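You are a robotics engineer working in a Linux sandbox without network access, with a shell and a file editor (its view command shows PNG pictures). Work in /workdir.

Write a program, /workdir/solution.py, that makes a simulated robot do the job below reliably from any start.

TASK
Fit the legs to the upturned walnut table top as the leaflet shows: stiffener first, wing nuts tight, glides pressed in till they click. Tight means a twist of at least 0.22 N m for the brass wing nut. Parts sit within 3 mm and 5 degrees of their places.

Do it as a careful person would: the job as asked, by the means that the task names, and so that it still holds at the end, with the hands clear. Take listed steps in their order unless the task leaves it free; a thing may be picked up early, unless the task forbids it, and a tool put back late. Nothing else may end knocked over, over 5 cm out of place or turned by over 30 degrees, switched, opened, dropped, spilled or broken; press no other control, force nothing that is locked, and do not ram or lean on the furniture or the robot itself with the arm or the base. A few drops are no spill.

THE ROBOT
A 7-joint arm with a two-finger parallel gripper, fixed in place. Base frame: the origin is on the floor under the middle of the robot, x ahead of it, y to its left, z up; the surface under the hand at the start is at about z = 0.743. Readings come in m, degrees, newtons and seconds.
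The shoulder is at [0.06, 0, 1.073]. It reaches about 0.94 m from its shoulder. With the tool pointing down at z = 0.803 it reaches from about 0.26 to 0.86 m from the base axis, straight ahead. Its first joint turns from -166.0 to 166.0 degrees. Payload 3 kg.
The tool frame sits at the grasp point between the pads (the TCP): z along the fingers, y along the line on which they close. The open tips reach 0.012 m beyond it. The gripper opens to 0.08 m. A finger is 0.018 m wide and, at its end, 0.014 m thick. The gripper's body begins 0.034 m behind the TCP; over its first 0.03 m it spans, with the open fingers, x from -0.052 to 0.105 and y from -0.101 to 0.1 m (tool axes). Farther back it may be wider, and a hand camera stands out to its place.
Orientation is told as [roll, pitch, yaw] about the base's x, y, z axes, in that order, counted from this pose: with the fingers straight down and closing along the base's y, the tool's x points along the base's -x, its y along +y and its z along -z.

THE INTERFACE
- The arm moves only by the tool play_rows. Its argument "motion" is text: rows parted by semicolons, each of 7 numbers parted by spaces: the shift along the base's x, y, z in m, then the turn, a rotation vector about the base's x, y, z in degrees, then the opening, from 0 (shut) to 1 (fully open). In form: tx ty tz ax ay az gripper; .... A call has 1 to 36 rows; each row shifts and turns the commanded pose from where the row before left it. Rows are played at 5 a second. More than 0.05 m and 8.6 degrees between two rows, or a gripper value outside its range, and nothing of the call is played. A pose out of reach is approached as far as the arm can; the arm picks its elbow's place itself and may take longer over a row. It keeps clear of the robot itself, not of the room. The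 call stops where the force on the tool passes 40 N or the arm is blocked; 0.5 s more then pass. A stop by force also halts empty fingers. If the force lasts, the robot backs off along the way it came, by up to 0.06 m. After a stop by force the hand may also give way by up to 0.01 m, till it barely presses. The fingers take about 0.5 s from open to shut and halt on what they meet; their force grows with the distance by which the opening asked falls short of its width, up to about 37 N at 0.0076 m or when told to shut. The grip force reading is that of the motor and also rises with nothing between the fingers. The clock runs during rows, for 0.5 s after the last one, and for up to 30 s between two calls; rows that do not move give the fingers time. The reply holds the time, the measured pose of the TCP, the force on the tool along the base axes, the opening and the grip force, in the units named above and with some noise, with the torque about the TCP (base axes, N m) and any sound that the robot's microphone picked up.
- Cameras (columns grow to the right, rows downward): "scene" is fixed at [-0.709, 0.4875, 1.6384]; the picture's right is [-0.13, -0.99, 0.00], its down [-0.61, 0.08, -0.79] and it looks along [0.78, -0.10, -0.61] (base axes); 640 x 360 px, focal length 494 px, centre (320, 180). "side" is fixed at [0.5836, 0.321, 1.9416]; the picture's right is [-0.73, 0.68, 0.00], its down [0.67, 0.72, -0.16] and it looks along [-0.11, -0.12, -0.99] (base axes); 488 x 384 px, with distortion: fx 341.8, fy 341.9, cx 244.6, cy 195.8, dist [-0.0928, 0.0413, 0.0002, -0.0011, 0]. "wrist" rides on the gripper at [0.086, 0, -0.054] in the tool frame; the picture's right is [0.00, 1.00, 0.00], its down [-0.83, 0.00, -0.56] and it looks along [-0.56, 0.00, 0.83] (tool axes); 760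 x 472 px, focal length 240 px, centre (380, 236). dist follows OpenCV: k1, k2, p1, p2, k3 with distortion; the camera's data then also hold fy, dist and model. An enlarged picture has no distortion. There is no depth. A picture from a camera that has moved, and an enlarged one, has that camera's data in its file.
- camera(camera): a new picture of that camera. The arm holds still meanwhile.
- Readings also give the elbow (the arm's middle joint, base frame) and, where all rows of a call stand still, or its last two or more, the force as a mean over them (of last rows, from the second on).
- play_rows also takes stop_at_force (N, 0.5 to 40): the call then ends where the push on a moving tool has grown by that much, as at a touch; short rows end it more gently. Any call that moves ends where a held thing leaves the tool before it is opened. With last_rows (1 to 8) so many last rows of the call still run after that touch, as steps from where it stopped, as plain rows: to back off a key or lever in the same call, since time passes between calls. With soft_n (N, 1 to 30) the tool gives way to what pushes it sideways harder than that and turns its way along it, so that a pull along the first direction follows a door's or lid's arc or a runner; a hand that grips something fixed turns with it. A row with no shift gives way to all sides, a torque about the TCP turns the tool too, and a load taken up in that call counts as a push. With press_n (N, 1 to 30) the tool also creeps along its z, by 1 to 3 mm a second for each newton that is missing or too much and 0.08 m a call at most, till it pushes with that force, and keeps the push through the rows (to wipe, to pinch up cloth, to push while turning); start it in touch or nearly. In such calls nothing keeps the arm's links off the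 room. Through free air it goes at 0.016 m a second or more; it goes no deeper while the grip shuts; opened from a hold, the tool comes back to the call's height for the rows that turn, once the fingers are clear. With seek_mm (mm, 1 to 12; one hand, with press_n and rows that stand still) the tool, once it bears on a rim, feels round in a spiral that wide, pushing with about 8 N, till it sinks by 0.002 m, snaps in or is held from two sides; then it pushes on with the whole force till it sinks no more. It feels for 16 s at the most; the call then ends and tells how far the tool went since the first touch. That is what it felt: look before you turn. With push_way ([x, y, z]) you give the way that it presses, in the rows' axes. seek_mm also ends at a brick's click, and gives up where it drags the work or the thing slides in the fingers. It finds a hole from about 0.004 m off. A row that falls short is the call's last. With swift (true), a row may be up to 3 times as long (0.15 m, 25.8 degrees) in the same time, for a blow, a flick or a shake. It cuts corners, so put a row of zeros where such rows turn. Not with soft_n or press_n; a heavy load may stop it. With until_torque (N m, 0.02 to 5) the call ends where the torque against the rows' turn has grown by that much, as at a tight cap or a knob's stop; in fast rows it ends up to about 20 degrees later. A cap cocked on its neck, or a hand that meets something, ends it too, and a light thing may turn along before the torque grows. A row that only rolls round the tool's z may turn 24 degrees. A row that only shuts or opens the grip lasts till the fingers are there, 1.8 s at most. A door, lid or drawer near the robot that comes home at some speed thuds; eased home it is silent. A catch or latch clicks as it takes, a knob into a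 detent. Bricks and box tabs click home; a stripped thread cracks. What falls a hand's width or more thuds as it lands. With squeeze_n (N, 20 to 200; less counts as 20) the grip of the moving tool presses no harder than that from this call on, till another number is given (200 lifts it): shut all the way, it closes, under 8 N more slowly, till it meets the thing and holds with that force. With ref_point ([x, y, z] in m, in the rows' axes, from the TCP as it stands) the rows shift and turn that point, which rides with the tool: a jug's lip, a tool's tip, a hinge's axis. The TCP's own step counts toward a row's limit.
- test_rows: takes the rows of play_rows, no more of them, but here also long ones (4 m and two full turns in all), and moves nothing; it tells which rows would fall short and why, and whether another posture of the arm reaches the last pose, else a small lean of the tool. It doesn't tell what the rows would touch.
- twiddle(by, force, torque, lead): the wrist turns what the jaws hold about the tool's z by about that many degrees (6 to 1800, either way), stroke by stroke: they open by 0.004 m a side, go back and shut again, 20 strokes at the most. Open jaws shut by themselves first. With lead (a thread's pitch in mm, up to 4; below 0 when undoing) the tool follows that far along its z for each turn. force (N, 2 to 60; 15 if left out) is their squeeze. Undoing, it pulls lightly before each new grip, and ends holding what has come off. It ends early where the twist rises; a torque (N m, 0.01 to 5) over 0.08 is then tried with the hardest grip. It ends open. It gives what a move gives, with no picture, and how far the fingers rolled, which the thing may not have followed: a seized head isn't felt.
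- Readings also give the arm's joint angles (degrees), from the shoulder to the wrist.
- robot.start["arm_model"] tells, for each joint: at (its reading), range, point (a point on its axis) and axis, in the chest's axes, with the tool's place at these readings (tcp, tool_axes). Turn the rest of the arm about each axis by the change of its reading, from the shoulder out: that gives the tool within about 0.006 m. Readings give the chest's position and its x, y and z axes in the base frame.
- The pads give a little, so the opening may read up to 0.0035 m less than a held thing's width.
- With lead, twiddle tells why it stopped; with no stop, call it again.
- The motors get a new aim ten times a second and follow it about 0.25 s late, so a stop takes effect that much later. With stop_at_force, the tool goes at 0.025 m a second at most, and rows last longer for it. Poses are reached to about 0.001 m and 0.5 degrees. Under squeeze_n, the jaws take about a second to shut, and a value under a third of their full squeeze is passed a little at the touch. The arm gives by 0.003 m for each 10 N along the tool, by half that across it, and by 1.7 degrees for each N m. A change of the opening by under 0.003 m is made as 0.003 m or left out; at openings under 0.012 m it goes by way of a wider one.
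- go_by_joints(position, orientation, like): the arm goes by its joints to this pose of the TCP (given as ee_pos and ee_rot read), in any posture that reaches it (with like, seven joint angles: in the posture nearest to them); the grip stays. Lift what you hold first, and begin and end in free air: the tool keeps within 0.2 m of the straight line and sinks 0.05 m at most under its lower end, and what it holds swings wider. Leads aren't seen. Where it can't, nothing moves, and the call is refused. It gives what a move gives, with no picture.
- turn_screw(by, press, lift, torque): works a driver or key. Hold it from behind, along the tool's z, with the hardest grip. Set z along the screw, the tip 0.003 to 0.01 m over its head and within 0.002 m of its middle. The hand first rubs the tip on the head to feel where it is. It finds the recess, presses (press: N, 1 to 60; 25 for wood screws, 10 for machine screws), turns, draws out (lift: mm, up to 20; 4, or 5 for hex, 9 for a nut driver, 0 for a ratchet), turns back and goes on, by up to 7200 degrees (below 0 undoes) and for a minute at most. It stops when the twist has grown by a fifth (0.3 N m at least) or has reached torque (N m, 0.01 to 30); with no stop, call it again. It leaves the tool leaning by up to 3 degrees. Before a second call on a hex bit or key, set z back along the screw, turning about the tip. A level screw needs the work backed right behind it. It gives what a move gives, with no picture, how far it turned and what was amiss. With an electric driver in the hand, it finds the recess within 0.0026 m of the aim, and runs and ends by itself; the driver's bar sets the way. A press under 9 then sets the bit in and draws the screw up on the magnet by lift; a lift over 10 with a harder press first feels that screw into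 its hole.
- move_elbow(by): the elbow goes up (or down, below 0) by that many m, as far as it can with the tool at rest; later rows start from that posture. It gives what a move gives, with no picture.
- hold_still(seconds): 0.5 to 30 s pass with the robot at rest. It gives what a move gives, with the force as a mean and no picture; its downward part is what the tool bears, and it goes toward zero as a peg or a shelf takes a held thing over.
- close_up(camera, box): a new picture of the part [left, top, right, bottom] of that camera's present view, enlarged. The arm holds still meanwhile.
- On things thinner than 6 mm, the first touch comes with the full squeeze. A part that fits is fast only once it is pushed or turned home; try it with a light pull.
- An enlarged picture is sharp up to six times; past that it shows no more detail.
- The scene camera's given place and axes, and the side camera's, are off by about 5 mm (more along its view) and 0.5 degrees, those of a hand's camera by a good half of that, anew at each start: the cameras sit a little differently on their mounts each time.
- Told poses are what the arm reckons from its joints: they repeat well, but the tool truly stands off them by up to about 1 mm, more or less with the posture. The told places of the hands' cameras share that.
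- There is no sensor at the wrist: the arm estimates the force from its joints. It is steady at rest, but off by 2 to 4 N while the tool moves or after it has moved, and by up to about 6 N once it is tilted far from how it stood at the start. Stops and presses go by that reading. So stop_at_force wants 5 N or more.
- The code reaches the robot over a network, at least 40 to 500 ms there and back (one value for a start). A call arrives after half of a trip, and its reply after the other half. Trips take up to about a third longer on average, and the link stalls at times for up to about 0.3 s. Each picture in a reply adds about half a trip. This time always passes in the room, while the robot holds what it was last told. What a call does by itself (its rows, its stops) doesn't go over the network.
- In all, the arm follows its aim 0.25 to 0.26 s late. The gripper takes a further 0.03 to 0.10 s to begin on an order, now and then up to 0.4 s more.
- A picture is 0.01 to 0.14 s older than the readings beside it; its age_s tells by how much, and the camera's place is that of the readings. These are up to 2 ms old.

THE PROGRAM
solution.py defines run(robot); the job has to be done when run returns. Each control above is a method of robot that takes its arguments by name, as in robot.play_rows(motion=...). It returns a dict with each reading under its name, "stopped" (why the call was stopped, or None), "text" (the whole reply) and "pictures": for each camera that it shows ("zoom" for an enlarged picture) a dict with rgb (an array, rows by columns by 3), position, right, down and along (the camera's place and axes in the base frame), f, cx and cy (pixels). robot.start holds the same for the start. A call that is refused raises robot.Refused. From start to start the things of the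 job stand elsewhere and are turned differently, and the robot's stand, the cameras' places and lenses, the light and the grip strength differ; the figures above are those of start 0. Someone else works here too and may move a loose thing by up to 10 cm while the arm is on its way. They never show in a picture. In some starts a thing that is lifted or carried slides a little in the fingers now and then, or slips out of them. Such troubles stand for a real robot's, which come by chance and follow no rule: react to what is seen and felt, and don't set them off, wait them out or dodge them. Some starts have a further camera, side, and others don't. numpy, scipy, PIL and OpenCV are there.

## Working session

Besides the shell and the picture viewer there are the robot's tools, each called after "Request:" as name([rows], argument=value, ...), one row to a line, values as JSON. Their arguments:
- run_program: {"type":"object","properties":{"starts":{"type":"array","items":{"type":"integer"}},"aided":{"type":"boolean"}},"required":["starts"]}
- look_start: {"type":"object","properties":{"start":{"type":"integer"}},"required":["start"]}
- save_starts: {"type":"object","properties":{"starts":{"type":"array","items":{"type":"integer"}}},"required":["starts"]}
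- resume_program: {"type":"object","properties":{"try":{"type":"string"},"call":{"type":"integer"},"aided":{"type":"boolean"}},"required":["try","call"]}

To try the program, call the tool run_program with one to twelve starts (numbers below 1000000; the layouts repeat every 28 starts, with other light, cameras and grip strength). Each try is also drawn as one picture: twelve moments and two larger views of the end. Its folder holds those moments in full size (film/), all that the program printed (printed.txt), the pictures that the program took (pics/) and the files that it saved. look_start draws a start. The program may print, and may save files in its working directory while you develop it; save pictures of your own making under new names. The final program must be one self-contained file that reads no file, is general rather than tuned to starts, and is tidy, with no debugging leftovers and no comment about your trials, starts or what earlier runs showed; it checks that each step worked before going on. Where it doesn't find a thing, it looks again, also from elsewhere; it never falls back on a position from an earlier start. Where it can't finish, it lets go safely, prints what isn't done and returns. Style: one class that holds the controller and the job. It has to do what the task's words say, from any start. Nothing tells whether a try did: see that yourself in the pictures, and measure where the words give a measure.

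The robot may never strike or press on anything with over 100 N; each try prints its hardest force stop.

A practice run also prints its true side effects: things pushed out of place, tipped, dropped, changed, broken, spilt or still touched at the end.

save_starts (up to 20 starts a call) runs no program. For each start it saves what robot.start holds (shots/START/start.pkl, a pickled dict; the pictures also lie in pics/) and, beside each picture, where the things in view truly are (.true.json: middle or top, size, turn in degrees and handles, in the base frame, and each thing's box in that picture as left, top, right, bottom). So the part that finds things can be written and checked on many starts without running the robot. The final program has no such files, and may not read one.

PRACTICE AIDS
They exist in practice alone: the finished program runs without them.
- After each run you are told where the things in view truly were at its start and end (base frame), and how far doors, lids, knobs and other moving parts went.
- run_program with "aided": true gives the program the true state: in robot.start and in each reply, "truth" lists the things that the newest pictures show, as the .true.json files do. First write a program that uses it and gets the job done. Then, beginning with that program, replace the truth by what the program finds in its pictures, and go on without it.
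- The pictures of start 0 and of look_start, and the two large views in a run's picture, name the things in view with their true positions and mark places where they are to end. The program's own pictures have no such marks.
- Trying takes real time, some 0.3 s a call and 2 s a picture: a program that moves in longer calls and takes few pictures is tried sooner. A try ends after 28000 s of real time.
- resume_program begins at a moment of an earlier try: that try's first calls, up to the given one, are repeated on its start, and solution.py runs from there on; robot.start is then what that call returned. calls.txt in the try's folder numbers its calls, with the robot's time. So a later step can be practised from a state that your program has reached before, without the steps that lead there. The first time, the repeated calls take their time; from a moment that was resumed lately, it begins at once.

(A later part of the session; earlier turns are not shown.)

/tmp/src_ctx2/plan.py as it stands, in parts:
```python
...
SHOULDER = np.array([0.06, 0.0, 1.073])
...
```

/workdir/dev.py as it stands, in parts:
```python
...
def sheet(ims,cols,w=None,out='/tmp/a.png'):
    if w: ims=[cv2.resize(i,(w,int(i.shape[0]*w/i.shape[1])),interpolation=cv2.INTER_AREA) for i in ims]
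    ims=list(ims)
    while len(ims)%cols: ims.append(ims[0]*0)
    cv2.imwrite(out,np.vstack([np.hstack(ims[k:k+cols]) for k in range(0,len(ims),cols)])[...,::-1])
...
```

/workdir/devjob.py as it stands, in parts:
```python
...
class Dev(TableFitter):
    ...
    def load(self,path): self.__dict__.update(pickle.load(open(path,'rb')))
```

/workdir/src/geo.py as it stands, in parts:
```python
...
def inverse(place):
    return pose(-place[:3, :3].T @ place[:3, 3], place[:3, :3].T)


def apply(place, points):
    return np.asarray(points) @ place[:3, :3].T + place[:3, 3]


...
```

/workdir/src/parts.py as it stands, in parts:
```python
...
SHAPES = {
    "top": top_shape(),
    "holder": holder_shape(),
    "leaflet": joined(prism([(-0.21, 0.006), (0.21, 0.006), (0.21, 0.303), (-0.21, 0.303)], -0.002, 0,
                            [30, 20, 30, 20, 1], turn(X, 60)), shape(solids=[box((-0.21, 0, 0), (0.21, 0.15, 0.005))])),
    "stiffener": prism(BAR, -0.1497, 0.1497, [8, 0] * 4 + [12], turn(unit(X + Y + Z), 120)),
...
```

View /workdir/start0/pics/000_scene.png

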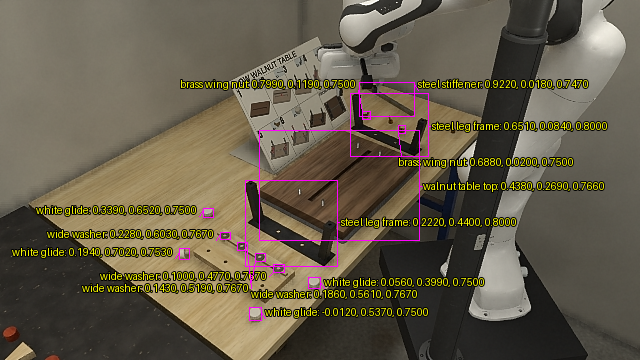

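View /workdir/start0/pics/000_wrist.png

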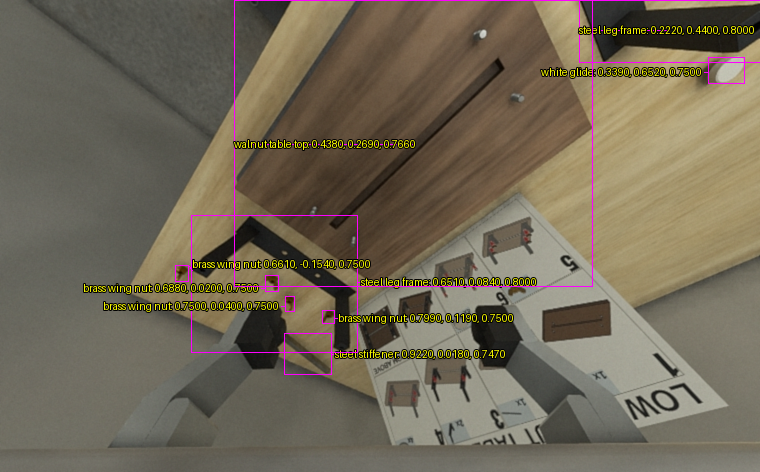

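```bash
cd /workdir; sed -n '1,/def take/p' /tmp/src_ctx2/job.py | sed -n '/def travel/,$p'; ls runs | tail -30; ls /tmp/*.py
```

```text
    def travel(self, target):
        """Go up, across over everything on the bench, and down to the target."""
        chart = self.chart()
        skin = finger_skin(max(self.width, self.opening))
        if self.cargo:
            skin = np.vstack([skin, apply(self.held, SKINS[self.cargo.kind][::5])])
        height = max(hand[2, 3] + max(0.0, body_depth(chart, hand, TRAVEL[1]) + 0.006,
                                      depth_in(chart[TRAVEL[0]], apply(hand, skin)) + 0.014)
                     for hand in [self.aim, *way_between(self.aim, target, 0.012, 4.0)])
        up, over = (shifted(hand, (height - hand[2, 3]) * Z) for hand in (self.aim, target))
        way = (way_between(self.aim, up, 0.025) + [up] + way_between(up, over, 0.035) + [over] * 2
               + way_between(over, target, 0.02) + [target] * 2)
        stopped = self.play(way)
        if stopped:
            raise Setback(stopped)
        self.resync()

    def in_reach(self, target):
        motion, _ = self.rows_through(way_between(self.aim, target, 0.1, 25.0))
        return "fall short" not in self.robot.test_rows(motion=motion)["text"]

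    # ------------------------------------------------------------ looking

    def look(self, points=None):
        """A picture from the wrist camera, enlarged round these points if there are any."""
        if points is None:
            picture = self.robot.camera(camera="wrist")["pictures"]["wrist"]
        else:
            size = 2 * PLAIN_LENS.centre
            spots = np.clip(pixels_of(PLAIN_LENS, apply(inverse(self.hand @ self.mount), points)), 0, size)
            half = np.clip((np.ptp(spots, axis=0) / size).max() * 0.6 + 0.015, 1 / 12, 0.5) * size
            middle = np.clip((spots.min(axis=0) + spots.max(axis=0)) / 2, half, size - half)
            box = np.r_[middle - half, middle + half].round().astype(int).tolist()
            picture = self.robot.close_up(camera="wrist", box=box)["pictures"]["zoom"]
        return self.wrist_view(picture)

    def wrist_view(self, picture):
        view = view_of(picture)
        view.hand, view.camera = self.hand, self.hand @ self.mount
        view.blinds = [solid_of(apply(inverse(self.mount), corners)) for corners in hand_solids(self.width)]
        return view

    def views_of(self, kind, place):
        points = SHAPES[kind].edges[:, 0]
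        groups = [points]
        if kind in ("stiffener", "frame"):
            along = points[:, 0 if kind == "stiffener" else 1]
            groups += [points[(side * along > 0.1) & (points[:, 2] < 0.04)] for side in (-1, 1)]
        return [self.look(apply(place, group)) for group in groups]

    def fit(self, kind, place, slack, axes=np.eye(3), views=None, reaches=(30, 20, 12, 8, 5, 3, 2)):
        """Fit a part's shape to new pictures; the slack of its pose is counted along the given axes."""
        def moved(change):
            return nudged(place, (change.reshape(2, 3) @ axes.T).ravel())

        def staged(change, view):
            return SHAPES[kind], inverse(view.hand @ self.mount) @ moved(change)

        change, support = fit_edges(views or self.views_of(kind, place), staged, slack, reaches)
        return moved(change), support

    def check_cargo(self):
        """Measure how the held part sits between the fingers."""
        slack = (0.002, 0.0003, 0.002, 1.5, 3, 1.5)
        place, support = self.fit(self.cargo.kind, self.hand @ self.held, slack, self.hand[:3, :3])
        self.held = inverse(self.hand) @ place
        return support

    # ------------------------------------------------------------ handling

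    def best_seat(self, chart, held, seats):
        costs = [strain_of(chart, seat @ inverse(held)) for seat in seats]
        return min(costs), seats[int(np.argmin(costs))]

    def best_grip(self, thing, seats):
        """The least awkward grip with which the thing can be taken and brought to one of the seats."""
        chart, others = self.chart(), self.chart(without=thing)
        grips = grips_on(thing, chart, others)
        for grip in grips:
            grip.cost += abs(stance_of(grip.hand)[6] - stance_of(self.aim)[6]) / 300
        best = None
        for grip in sorted(grips, key=lambda grip: grip.cost):
            if best and grip.cost > best.cost:
                break
            grip.cost += self.best_seat(others, inverse(grip.hand) @ thing.place, seats)[0]
            if grip.cost < (best.cost if best else np.inf):
                best = grip
        return best

    def take(self, thing, seats):
006_start2
006_start5
006_start9
007_start9
008_start2
009_start2
010_start2
011_start2
012_start2
013_start2
014_start2
015_start2
016_start2
017_start2
018_start28
018_start29
018_start30
018_start31
018_start32
018_start33
018_start34
019_start35
019_start36
019_start37
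019_start38
019_start39
019_start40
019_start41
020_start0
020_start1
/tmp/core.py
/tmp/d.py
/tmp/e1.py
/tmp/e2.py
/tmp/e3.py
/tmp/e4.py
/tmp/e5.py
/tmp/e6.py
/tmp/e7.py
/tmp/e8.py
/tmp/exp.py
/tmp/expbase.py
/tmp/l.py
/tmp/lay.py
/tmp/lay2.py
/tmp/m1.py
/tmp/m2.py
/tmp/m3.py
/tmp/m4.py
/tmp/m5.py
/tmp/m6.py
/tmp/t1.py
/tmp/t2.py
/tmp/t3.py
/tmp/t4.py
/tmp/t5.py
/tmp/t6.py
/tmp/x1.py
/tmp/x2.py
```

```bash
cd /workdir; cat > /tmp/map.py <<'E'
exec(open('/workdir/dev.py').read())
L=pickle.load(open('/workdir/layouts.pkl','rb'))
ims=[]
for s in range(14):
    th=L[s]; top=th[0].place; im=np.full((330,560,3),255,np.uint8)
    def P(p): q=apply(inverse(top),p); return np.int32(np.stack([280+q[...,0]*420,130-q[...,1]*420+20],-1))
    for t in th:
        col={'top':(150,100,60),'holder':(200,180,100),'leaflet':(180,180,180),'frame':(0,0,0),'stiffener':(100,100,160),'nut':(220,150,0),'washer':(0,150,0),'glide':(220,0,0)}[t.kind]
        for so in SHAPES[t.kind].solids:
            cv2.polylines(im,[cv2.convexHull(P(apply(t.place,so.corners)))],True,col,1)
    c=P(SHOULDER); cv2.circle(im,tuple(map(int,c)),5,(0,0,255),-1)
    for r in (0.798,0.887): cv2.circle(im,tuple(map(int,c)),int(r*420),(0,0,255),1)
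    cv2.putText(im,str(s),(5,20),0,0.7,(0,0,0),2); ims.append(im)
sheet(ims,3)
E
python /tmp/map.py
```

```text
(no output)
```

View /tmp/a.png

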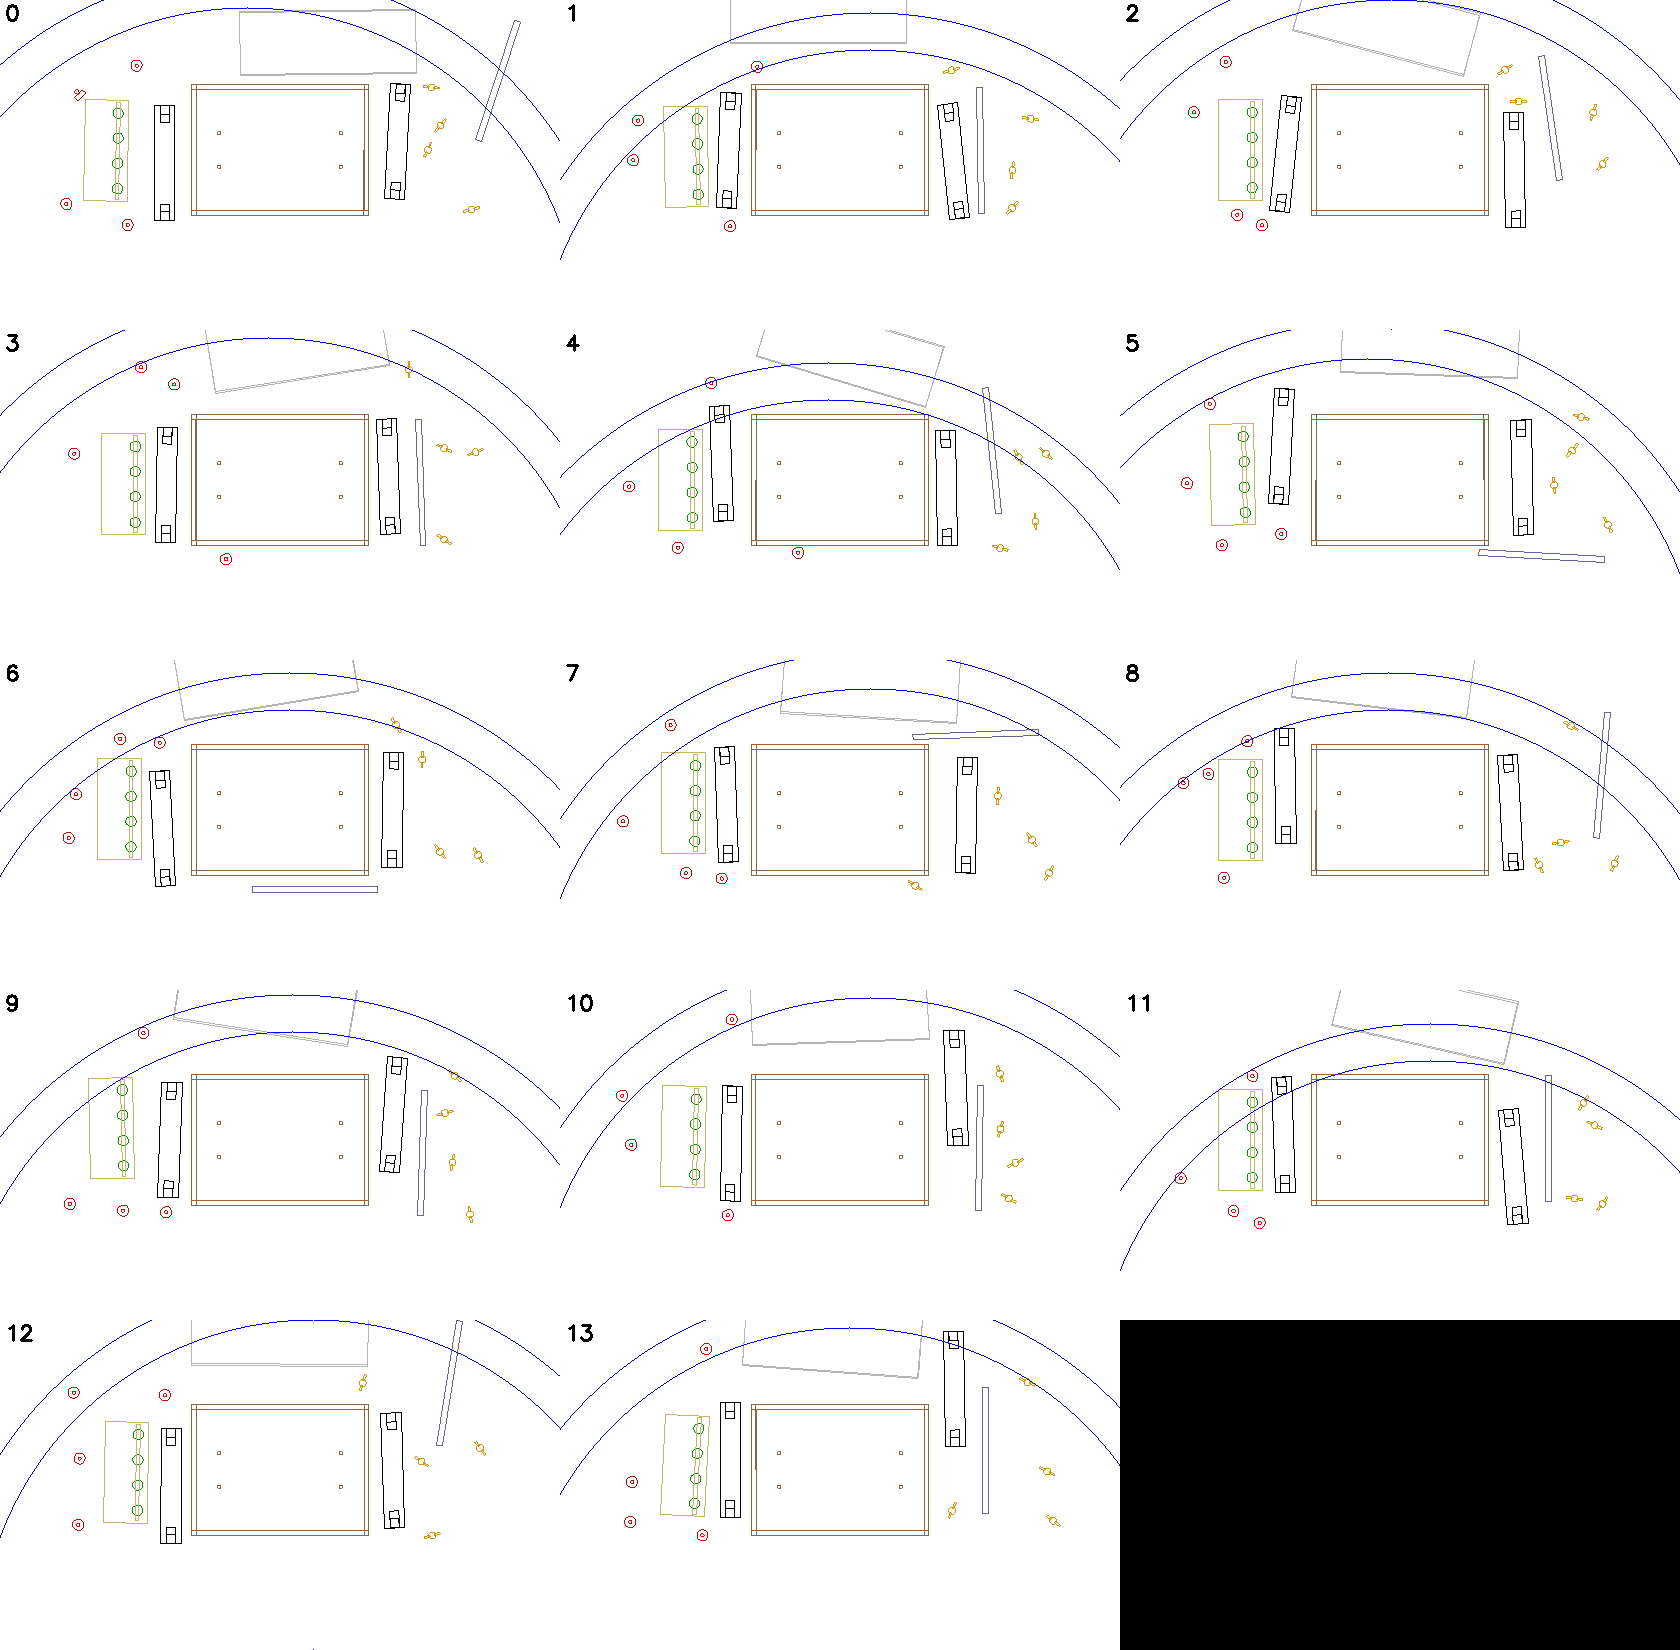

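```bash
cd /workdir; cat /tmp/e6.py; echo ------; cat /tmp/e7.py; echo -----; cat /tmp/e8.py
```

```text
def run(robot):
    c=Dev(robot); c.load('/workdir/runs/014_start2/s8.pkl'); c.robot.n=432
    stud=apply(c.top,STUDS[1]); psi,z=c.psi,c.z; lo,hi=-42,42
    def at(y): return hand_at((stud[0],stud[1],z+0.003+TIP),y)
    def tq(n=4):
        v=[]
        for k in range(n): c.play([c.aim]); v.append(c.reading['torque'][2])
        return np.array(v)
    def see():
        nonlocal psi,z
        p,sup=TableFitter.fit(c,'nut',level((stud[0],stud[1],z),psi),(0.0005,0.0005,0.001,0.5,0.5,8)); psi=heading(p[:3,0]); z=p[2,3]; return 'psi %.1f z %.2f sup %.2f'%(psi,1000*(z-stud[2]),sup)
    done=False
    for k in range(5):
        for y in np.arange(hi,lo,-1.0):
            d=wrap(psi-y,180)
            if abs(d)<=20 or abs(d)>=80: break
        c.opening=0.052; c.play([c.aim]+way_between(c.aim,at(y),0.01,20)+[at(y)])
        log('open',tq(6)); c.grip(0.0); log('stroke',k,'d',d,'shut',tq(6),c.width,see())
        while y>lo+2:
            y-=6; p0=psi; c.play([at(y)]*2); t=tq(3); psi-=5; s=see()
            log(c.robot.n,'yaw %.1f'%stance_of(c.hand)[6],'cmd',y,'T %.2f'%t.mean(),t,'w',c.width,s,'F',c.reading['force'],[l for l in c.reading['text'].split('\n') if 'sound' in l or 'hear' in l])
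            if t.mean()>0.9 or abs(wrap(psi-p0))<1: done=True
        c.grip(0.052); log('released',see())
        if done: break
    c.psi,c.z=psi,z; c.save('s9')
------
def run(robot):
    c=Dev(robot); c.load('/workdir/runs/014_start2/s8.pkl'); c.robot.n=604; c.aim=c.hand; c.opening=0.0
    stud=apply(c.top,STUDS[1]); psi,z=52.6,stud[2]+0.0064
    def at(y): return pose((stud[0],stud[1],z+0.004+TIP),turn(Z,y)@turn(Y,-10)@FINGERS_DOWN)
    def tq(n=3):
        v=[]
        for k in range(n): c.play([c.aim]); v.append(c.reading['torque'][2])
        return np.array(v)
    def see():
        nonlocal psi
        p,sup=TableFitter.fit(c,'nut',level((stud[0],stud[1],z),psi),(0.0005,0.0005,0.001,0.5,0.5,8)); psi=heading(p[:3,0]); return 'psi %.1f sup %.2f'%(psi,sup)
    c.grip(0.052); y=-22; c.move(at(y),0.005); c.grip(0.0); log('shut',tq(),c.width,see())
    while y>-80:
        y-=5; s=c.play([at(y)]*2,stop_at_force=8); t=tq(2); psi-=4; r=see()
        log(c.robot.n,'yaw %.1f'%stance_of(c.hand)[6],'cmd',y,'T %.2f'%t.mean(),'w',c.width,r,'F',c.reading['force'])
        if s: break
    c.show(c.look(),[],'end')
    for nm in ('scene','side'): c.robot.camera(camera=nm)
    c.grip(0.052); log('released',see())
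-----
def run(robot):
    c=Dev(robot); c.load('/workdir/runs/014_start2/s8.pkl'); c.robot.n=667; c.aim=c.hand; c.opening=0.052
    stud=apply(c.top,STUDS[1]); psi,z=13.1,stud[2]+0.0064
    def at(y): return pose((stud[0],stud[1],z+0.004+TIP),turn(Z,y)@turn(Y,-10)@FINGERS_DOWN)
    def tq(n=3):
        v=[]
        for k in range(n): c.play([c.aim]); v.append(c.reading['torque'][2])
        return np.array(v)
    def see():
        nonlocal psi
        p,sup=TableFitter.fit(c,'nut',level((stud[0],stud[1],z),psi),(0.0005,0.0005,0.001,0.5,0.5,12)); psi=heading(p[:3,0]); return 'psi %.1f sup %.2f'%(psi,sup)
    for y0 in (-30,-40,-48):
        c.grip(0.052); y=y0; c.move(at(y),0.005); log('open',tq()); c.grip(0.0); log('shut',y0,tq(),c.width,see())
    c.grip(0.052); y=-25; c.move(at(y),0.005); c.grip(0.0)
    while y>-65:
        y-=5; s=c.play([at(y)]*2); t=tq(2); psi-=3; r=see()
        log(c.robot.n,'yaw %.1f'%stance_of(c.hand)[6],'cmd',y,'T %.2f'%t.mean(),'w',c.width,r,'F',c.reading['force'],[k for k in c.reading if 'sound' in k or 'hear' in k])
    c.grip(0.052); log('released',see()); c.move(at(0)); 
    c.cargo=None
    g=sorted(c.of('glide'),key=lambda t:np.linalg.norm(t.place[:2,3]))
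    for k,(x,y) in enumerate(((-0.145,-LEG_SPAN),(-0.145,LEG_SPAN))):
        fr=min(c.of('frame'),key=lambda t:np.linalg.norm(t.place[:3,3]-apply(c.top,(x,0,0))))
        hole_=min([apply(fr.place,(0,s*LEG_SPAN,LEG_HEIGHT)) for s in(-1,1)],key=lambda p:np.linalg.norm(p-apply(c.top,(x,y,0))))
        seats=[level(hole_,a) for a in range(0,360,15)]
        c.take(g[k+1],seats); c.say('held')
        seat=c.bring(seats,0.004); c.save('g%d'%k)
        for j in range(20 if k==0 else 8):
            c.play([shifted(c.aim,-Z*0.001)]*3); c.say('%.1f'%(1000*change_between(seat,c.hand@c.held)[2]))
        c.release(); c.rise(0.01)
        g[k+1].place,_=c.fit('glide',g[k+1].place,(0.001,0.001,0.003,3,3,0)); log('glide z',change_between(seat,g[k+1].place)*MM)
    c.rise(0.02); c.grip(0.0); c.move(shifted(pose(hole_,c.aim[:3,:3]),Z*(0.021+TIP)),0.005)
    for j in range(20):
        c.play([shifted(c.aim,-Z*0.001)]*3); c.say('%.1f'%(1000*(c.hand[2,3]-TIP-0.021-hole_[2])))
        if c.reading['force'][2]>30: break
    c.rise(0.03); c.grip(0.05); p,_=c.fit('glide',level(hole_-Z*0.01,0),(0.001,0.001,0.003,3,3,0))
```

```bash
cd /workdir; for r in 011 012 017; do echo == $r; cut -c1-230 runs/${r}_start2/log.txt | head -42; done
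```

```text
== 011
61 fit frame  [-0.4  -0.67  0.17  0.    0.   -0.08] sup 0.84
64 legdeep shut pos [367.3 264.5 837.5] lag [ 0.1   0.    0.1  -0.05  0.08  0.03] F [-0.41  1.63  1.  ] T [-0.07  0.21  0.05] w 0.0215 ff 32.0  
65 8mm pos [367.2 264.4 842.2] lag [ 0.   -0.1  -3.2   0.04  0.87  0.03] F [ 0.5  1.  -5.3] T [ 0.07  0.56 -0.11] w 0.0215 ff 32.3  
66 held pos [367.  264.5 842.6] lag [-0.2   0.   -2.8   0.04  0.87  0.03] F [ 0.03  1.65 -4.93] T [-0.02  0.5  -0.14] w 0.0215 ff 32.0  
69 fit frame held [-0.7   0.66 -0.37 -0.05  0.38 -0.1 ] sup 0.78
  slip [-0.7   0.66 -0.37 -0.05  0.38 -0.1 ]
71 held pos [367.8 264.7 857.5] lag [ 0.6   0.2   0.1  -0.05  0.08  0.13] F [-1.08  1.03 -5.35] T [0.13 0.51 0.05] w 0.0215 ff 32.4  
74 fit frame held [-0.15 -0.19 -0.48  0.07  0.11  0.11] sup 0.78
  slip [-0.85  0.47 -0.86  0.02  0.49  0.02]
75 held pos [367.8 264.8 857.5] lag [ 0.6   0.3   0.1  -0.05  0.08  0.13] F [-1.04  1.01 -5.34] T [0.11 0.51 0.04] w 0.0217 ff 31.8  
78 fit frame held [-0.09 -0.02 -0.12 -0.02  0.06 -0.01] sup 0.80
  slip [-0.93  0.44 -0.98  0.    0.54  0.01]
85 fit frame  [ 0.35 -0.59 -0.03  0.    0.   -0.1 ] sup 0.77
90 legcap shut pos [364.9 264.5 858. ] lag [-0.1   0.    0.8  -0.03  0.02  0.12] F [ 0.03  1.16 -0.22] T [-0.04  0.    0.08] w 0.022 ff 31.8  
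91 8mm pos [365.1 264.6 864.7] lag [ 0.1   0.1  -0.5   0.02  0.51  0.02] F [-1.   1.9 -4.2] T [-0.03  0.28  0.04] w 0.022 ff 32.2  
92 held pos [365.1 264.6 864.7] lag [ 0.1   0.1  -0.5   0.02  0.51  0.02] F [-0.97  1.81 -3.96] T [-0.05  0.29  0.05] w 0.022 ff 32.1  
95 fit frame held [-1.71  0.55 -2.09  0.28  0.76  0.21] sup 0.75
  slip [-1.71  0.55 -2.09  0.28  0.76  0.21]
97 held pos [364.8 264.5 877.6] lag [-0.2   0.    0.4  -0.14 -0.07 -0.08] F [-0.08  1.15 -6.11] T [ 0.04  0.49 -0.03] w 0.0227 ff 32.1  
100 fit frame held [-7.43  1.23 -7.46  0.23  3.63 -0.17] sup 0.75
  slip [-9.12  1.78 -9.57  0.52  4.39  0.03]
101 held pos [364.8 264.5 877.6] lag [-0.2   0.    0.4  -0.14 -0.07 -0.08] F [-0.14  1.14 -6.11] T [0.05 0.47 0.  ] w 0.0227 ff 31.6  
104 fit frame held [-0.03 -0.03 -0.05  0.   -0.    0.01] sup 0.75
  slip [-9.15  1.75 -9.62  0.52  4.39  0.04]
112 fit frame  [2.59 0.35 0.   0.   0.   0.11] sup 0.70
118 STOP pos [495.7 251.9 752.4] lag [0. 0. 0. 0. 0. 0.] F [-1.3  2.1  0.5] T [-0.21 -0.09  0.11] w 0.068 ff 0.1 stopped in row 10: the force on the tool changed by as much as was asked; the commanded pose now lies on the r {'stop
118 touch pos [495.7 251.9 752.4] lag [0. 0. 0. 0. 0. 0.] F [-1.3  2.1  0.5] T [-0.21 -0.09  0.11] w 0.068 ff 0.1 stopped in row 10: the force on the tool changed by as much as was asked; the commanded pose now lies on the r {'sto
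119 plate shut pos [495.7 251.6 752.4] lag [ 0.   -0.3   0.   -0.1   0.01 -0.1 ] F [-0.85  1.59  0.33] T [-0.14 -0.05  0.14] w 0.0478 ff 31.6  
120 8mm pos [495.7 252.2 760.6] lag [ 0.    0.3   0.2  -0.1   0.01 -0.1 ] F [-0.6  0.7 -6.2] T [-0.01 -0.01 -0.04] w 0.0478 ff 31.6  
121 held pos [495.8 252.3 760.6] lag [ 0.1   0.4   0.2  -0.1   0.01 -0.1 ] F [-0.53  0.64 -6.02] T [-0.01 -0.02 -0.01] w 0.0478 ff 31.8  
124 fit frame held [ 4.71 -0.5   0.11 -0.51 -0.09 -0.08] sup 0.88
  slip [ 4.71 -0.5   0.11 -0.51 -0.09 -0.08]
126 held pos [495.9 251.8 772.3] lag [ 0.2  -0.1  -0.1  -0.1   0.01 -0.  ] F [-1.16  2.18 -5.8 ] T [-0.19 -0.1  -0.03] w 0.0478 ff 31.9  
129 fit frame held [-0.46  0.05 -0.03  0.08 -0.02  0.  ] sup 0.86
  slip [ 4.26 -0.45  0.08 -0.43 -0.1  -0.08]
130 held pos [495.9 251.8 772.3] lag [ 0.2  -0.1  -0.1  -0.1   0.01 -0.1 ] F [-1.15  2.19 -5.77] T [-0.16 -0.09 -0.05] w 0.0478 ff 31.6  
133 fit frame held [ 0.03 -0.01 -0.    0.06 -0.01  0.  ] sup 0.85
  slip [ 4.29 -0.47  0.07 -0.36 -0.11 -0.08]
== 012
61 fit frame  [-0.2   0.14 -0.05  0.    0.   -0.14] sup 0.85
70 fit frame held [ 0.11  0.18  0.71 -0.03 -0.04  0.2 ] sup 0.82
71 held pos [368.1 263.2 861.4] lag [ 0.    0.2  -0.4  -0.06  0.17 -0.01] F [ 0.62 -0.02 -6.65] T [ 0.06  0.73 -0.28] w 0.0215 ff 32.1  
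75 fit frame held [ 0.38  0.4   0.34 -0.19  0.    0.1 ] sup 0.84
80 down pos [377.5 122.  887.4] lag [ 0.8  -0.1   0.4   0.19  0.03 -0.13] F [ 0.44 -0.51 -5.7 ] T [-0.08  0.87 -0.15] w 0.0217 ff 32.3  
    [ 0.75 -0.16 24.34  0.16  0.01 -0.15]
81 down pos [377.4 122.1 884.7] lag [ 0.7   0.   -0.3   0.19  0.03 -0.13] F [ 0.48 -0.11 -5.87] T [-0.04  0.87 -0.16] w 0.0217 ff 31.9  
    [ 0.65 -0.06 21.64  0.16  0.01 -0.15]
82 down pos [377.5 121.8 883.4] lag [ 0.8  -0.3   0.4   0.19  0.03 -0.13] F [ 0.12 -1.18 -5.86] T [ 0.04  0.89 -0.21] w 0.0217 ff 32.0  
    [ 0.75 -0.36 20.34  0.16  0.01 -0.15]
83 down pos [377.5 121.6 880.9] lag [ 0.8  -0.5  -0.1   0.19  0.03 -0.13] F [ 0.39 -0.81 -6.26] T [ 0.01  0.94 -0.15] w 0.0217 ff 32.0  
    [ 0.75 -0.56 17.84  0.16  0.01 -0.15]
84 down pos [377.6 122.3 879.5] lag [ 0.9   0.2   0.5   0.19  0.03 -0.13] F [-0.26 -1.56 -6.84] T [ 0.12  0.82 -0.19] w 0.0217 ff 31.9  
    [ 0.85  0.14 16.44  0.16  0.01 -0.15]
85 down pos [377.3 122.1 877.4] lag [ 0.6   0.    0.4   0.19  0.03 -0.13] F [-0.14 -0.33 -5.95] T [-0.07  0.73 -0.29] w 0.0217 ff 31.9  
    [ 0.55 -0.06 14.34  0.16  0.01 -0.15]
86 down pos [377.4 122.2 875.5] lag [ 0.7   0.1   0.5   0.19  0.03 -0.13] F [-0.3  -0.02 -6.41] T [-0.06  0.79 -0.19] w 0.0217 ff 31.7  
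    [ 0.65  0.04 12.44  0.16  0.01 -0.15]
87 down pos [377.1 122.3 873.4] lag [ 0.4   0.2   0.4   0.19  0.03 -0.13] F [ 0.64 -1.22 -6.38] T [ 0.04  0.91 -0.08] w 0.0217 ff 31.8  
    [ 0.35  0.14 10.34  0.16  0.01 -0.15]
88 down pos [377.7 121.8 871.4] lag [ 1.   -0.3   0.4   0.19  0.03 -0.13] F [ 0.43 -0.91 -5.77] T [-0.01  0.92 -0.05] w 0.0217 ff 31.7  
    [ 0.95 -0.36  8.34  0.16  0.01 -0.15]
89 down pos [377.5 122.  868.7] lag [ 0.8  -0.1  -0.3   0.19  0.03 -0.13] F [ 0.41 -0.58 -6.43] T [-0.02  0.84 -0.06] w 0.0217 ff 32.2  
    [ 0.75 -0.16  5.64  0.16  0.01 -0.15]
90 down pos [377.4 122.6 867.3] lag [ 0.7   0.5   0.3   0.19  0.03 -0.13] F [ 0.9  -0.3  -6.66] T [ 0.04  0.88 -0.06] w 0.0217 ff 32.1  
    [ 0.65  0.44  4.24  0.16  0.01 -0.15]
91 down pos [377.4 121.9 865.3] lag [ 0.7  -0.2   0.3   0.19  0.03 -0.13] F [ 0.24  0.05 -6.48] T [-0.07  0.75 -0.13] w 0.0217 ff 32.1  
    [ 0.65 -0.26  2.24  0.16  0.01 -0.15]
92 down pos [377.3 122.1 863.5] lag [ 0.6   0.    0.5   0.2  -0.04 -0.09] F [ 0.73 -0.69 -6.02] T [-0.05  0.61 -0.11] w 0.0217 ff 32.1  
    [ 0.68  0.05  0.61  0.17 -0.06 -0.11]
97 fit frame  [ 0.46 -0.12  0.04 -0.11 -0.05 -0.01] sup 0.82
101 fit frame  [-0.08 -0.05  0.05  0.    0.   -0.19] sup 0.87
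105 fit frame  [0.16 0.09 0.05 0.   0.   0.05] sup 0.80
109 fit frame  [-0.08 -0.39  0.19  0.    0.   -0.06] sup 0.81
119 fit frame held [ 0.23 -0.29  0.66 -0.07 -0.05 -0.26] sup 0.86
120 held pos [ 576.2 -292.2  862.7] lag [ 0.9   0.8   0.4  -0.27 -0.15  0.1 ] F [-1.08  0.05 -6.05] T [ 0.06 -0.65 -0.2 ] w 0.0215 ff 31.8  
125 fit frame held [-0.01 -0.06  2.44  0.97 -0.25 -0.2 ] sup 0.61
130 down pos [ 376.5 -162.8  920.3] lag [ 0.  0.  2. -0.  0. -0.] F [ 0.81  3.45 -4.72] T [0.03 0.48 0.12] w 0.0217 ff 31.7  
    [ 0.18 -0.22 54.23 -0.15  0.93 -0.17]
131 down pos [ 376.5 -162.8  920.3] lag [ 0.  0.  4. -0.  0. -0.] F [ 0.79  3.45 -4.71] T [0.01 0.49 0.13] w 0.0217 ff 31.6  
    [ 0.18 -0.22 54.23 -0.15  0.93 -0.17]
132 down pos [ 376.5 -162.8  920.3] lag [ 0.  0.  6. -0.  0. -0.] F [ 0.77  3.45 -4.7 ] T [0.   0.43 0.12] w 0.0217 ff 31.7  
== 017
open [0.05 0.05 0.06]
shut -30 [0.73 0.67 0.67] 0.015 psi 13.4 sup 0.45
open [0.04 0.03 0.01]
shut -40 [0.72 0.71 0.71] 0.0175 psi 11.7 sup 0.27
open [0.05 0.07 0.04]
shut -48 [1.05 1.05 0.98] 0.0195 psi 8.2 sup 0.28
704 yaw -29.8 cmd -30 T 0.10 w 0.014 psi 7.4 sup 0.29 F [1.1, 1.7, -1.6] []
708 yaw -34.5 cmd -35 T 0.46 w 0.0143 psi 7.1 sup 0.23 F [-4.5, 0.2, -0.9] []
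712 yaw -39.1 cmd -40 T 0.73 w 0.015 psi 7.0 sup 0.29 F [-0.8, 2.6, -0.6] []
716 yaw -43.6 cmd -45 T 0.80 w 0.0155 psi 3.1 sup 0.29 F [-2.1, 2.5, -0.1] []
720 yaw -48.8 cmd -50 T 0.81 w 0.0158 psi -0.8 sup 0.26 F [-1.5, 3.8, 0.5] []
724 yaw -53.4 cmd -55 T 0.93 w 0.0165 psi -5.0 sup 0.31 F [-0.6, 4.1, -1.3] []
728 yaw -58.5 cmd -60 T 1.08 w 0.017 psi -8.3 sup 0.27 F [-0.8, -1.2, -1.6] []
732 yaw -63.1 cmd -65 T 1.15 w 0.0175 psi -12.4 sup 0.29 F [-1.1, -0.2, -0.5] []
released psi -11.5 sup 0.20
737 fit glide  [ 0.49  0.22  0.14  0.    0.   -0.  ] sup 0.95
743 fit glide held [ 0.21 -0.35 -0.43  0.11  0.1  -0.  ] sup 0.73
743 held pos [346.3 368.  793.5] lag [-0.2  -0.2  -0.2   0.28  0.07 -0.08] F [0.2 1.  0.1] T [-0.08  0.    0.04] w 0.0248 ff 32.2  
745 fit glide held [-0.24 -0.15  0.12  0.4  -0.12 -0.  ] sup 0.86
SAVED g0 749
750 2.7 pos [374.4 124.7 916.4] lag [ 0.1  -0.3   0.1   0.08  0.25 -0.38] F [0.15 1.75 0.09] T [-0.03  0.05  0.14] w 0.0248 ff 32.5  
751 1.9 pos [374.3 124.9 915.6] lag [ 0.   -0.1   0.3   0.08  0.25 -0.38] F [-0.41  1.72 -0.24] T [-0.04 -0.02  0.1 ] w 0.0248 ff 31.7  
752 0.9 pos [374.3 124.8 914.6] lag [ 0.   -0.2   0.3   0.08  0.25 -0.38] F [-0.43  2.06 -0.8 ] T [-0.1  -0.03  0.1 ] w 0.0248 ff 31.4  
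753 -0.0 pos [374.2 124.9 913.7] lag [-0.1  -0.1   0.4   0.08  0.25 -0.38] F [ 0.31  2.43 -0.9 ] T [-0.17  0.03  0.1 ] w 0.0248 ff 31.8  
754 -0.3 pos [374.3 124.8 913.4] lag [ 0.   -0.2   1.1   0.08  0.25 -0.38] F [0.64 1.86 1.15] T [-0.16  0.06  0.09] w 0.0248 ff 31.8  
755 -3.0 pos [374.1 124.5 910.7] lag [-0.2  -0.5  -0.6  -0.    0.3  -0.38] F [0.05 1.06 0.77] T [-0.06  0.02  0.12] w 0.0248 ff 31.8  
756 -2.8 pos [374.2 124.4 910.9] lag [-0.1  -0.6   0.6   0.08  0.25 -0.38] F [-0.23  1.54  0.05] T [-0.08  0.    0.12] w 0.0248 ff 32.3  
757 -4.3 pos [374.3 124.1 909.4] lag [ 0.   -0.9   0.1   0.08  0.25 -0.38] F [ 0.95  2.11 -1.15] T [-0.1   0.08  0.12] w 0.0248 ff 32.3  
758 -5.1 pos [374.3 124.3 908.6] lag [ 0.   -0.7   0.3   0.08  0.25 -0.38] F [-0.54  0.97 -0.88] T [-0.04  0.    0.1 ] w 0.0248 ff 32.1  
759 -6.2 pos [374.2 124.4 907.5] lag [-0.1  -0.6   0.2   0.08  0.25 -0.38] F [-0.24  1.26 -0.61] T [-0.06  0.01  0.09] w 0.0248 ff 32.1  
760 -7.1 pos [374.2 124.5 906.6] lag [-0.1  -0.5   0.3   0.08  0.25 -0.38] F [0.07 2.34 0.11] T [-0.1   0.01  0.08] w 0.0248 ff 31.9  
761 -8.1 pos [374.1 124.3 905.6] lag [-0.2  -0.7   0.3   0.08  0.25 -0.38] F [ 0.81  0.97 -0.85] T [-0.01  0.09  0.14] w 0.0248 ff 32.0  
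762 -8.3 pos [374.2 124.3 905.4] lag [-0.1  -0.7   1.1   0.08  0.25 -0.38] F [-0.24  1.21  1.12] T [-0.12 -0.03  0.12] w 0.0248 ff 32.0  
763 -8.3 pos [374.3 124.3 905.4] lag [ 0.   -0.7   2.1   0.08  0.25 -0.38] F [-1.23  1.    4.24] T [-0.12 -0.01  0.13] w 0.0248 ff 32.3  
764 -8.4 pos [374.3 124.3 905.3] lag [ 0.   -0.7   3.    0.08  0.25 -0.38] F [-2.28  0.67  6.96] T [-0.09  0.01  0.12] w 0.0248 ff 31.8  
765 -8.5 pos [374.3 124.3 905.2] lag [ 0.   -0.7   3.9   0.03  0.16 -0.38] F [-3.19  0.29  9.75] T [-0.09  0.03  0.12] w 0.0248 ff 32.0  
766 -8.5 pos [374.3 124.3 905.2] lag [ 0.   -0.7   4.9   0.12  0.11 -0.38] F [-4.1  -0.07 12.55] T [-0.11  0.03  0.14] w 0.0248 ff 31.8  
767 -8.6 pos [374.3 124.4 905.1] lag [ 0.   -0.6   5.8   0.12  0.11 -0.38] F [-4.76 -0.32 14.85] T [-0.12  0.07  0.1 ] w 0.0248 ff 32.0  
768 -8.6 pos [374.3 124.4 905.1] lag [ 0.   -0.6   6.8   0.12  0.11 -0.38] F [-4.82 -0.38 15.  ] T [-0.1   0.03  0.12] w 0.0248 ff 32.1  
769 -9.6 pos [374.1 124.1 904.1] lag [-0.2  -0.9   6.8   0.02 -0.06 -0.38] F [-3.87 -3.88 18.26] T [-0.15  0.01  0.18] w 0.0248 ff 32.2  {'heard': 'snap'}
772 fit glide  [-0.09 -0.15  0.17 -0.03  0.07  0.  ] sup 0.75
glide z [-0.12 -0.7  -9.47 -0.02  0.05 -0.4 ]
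```

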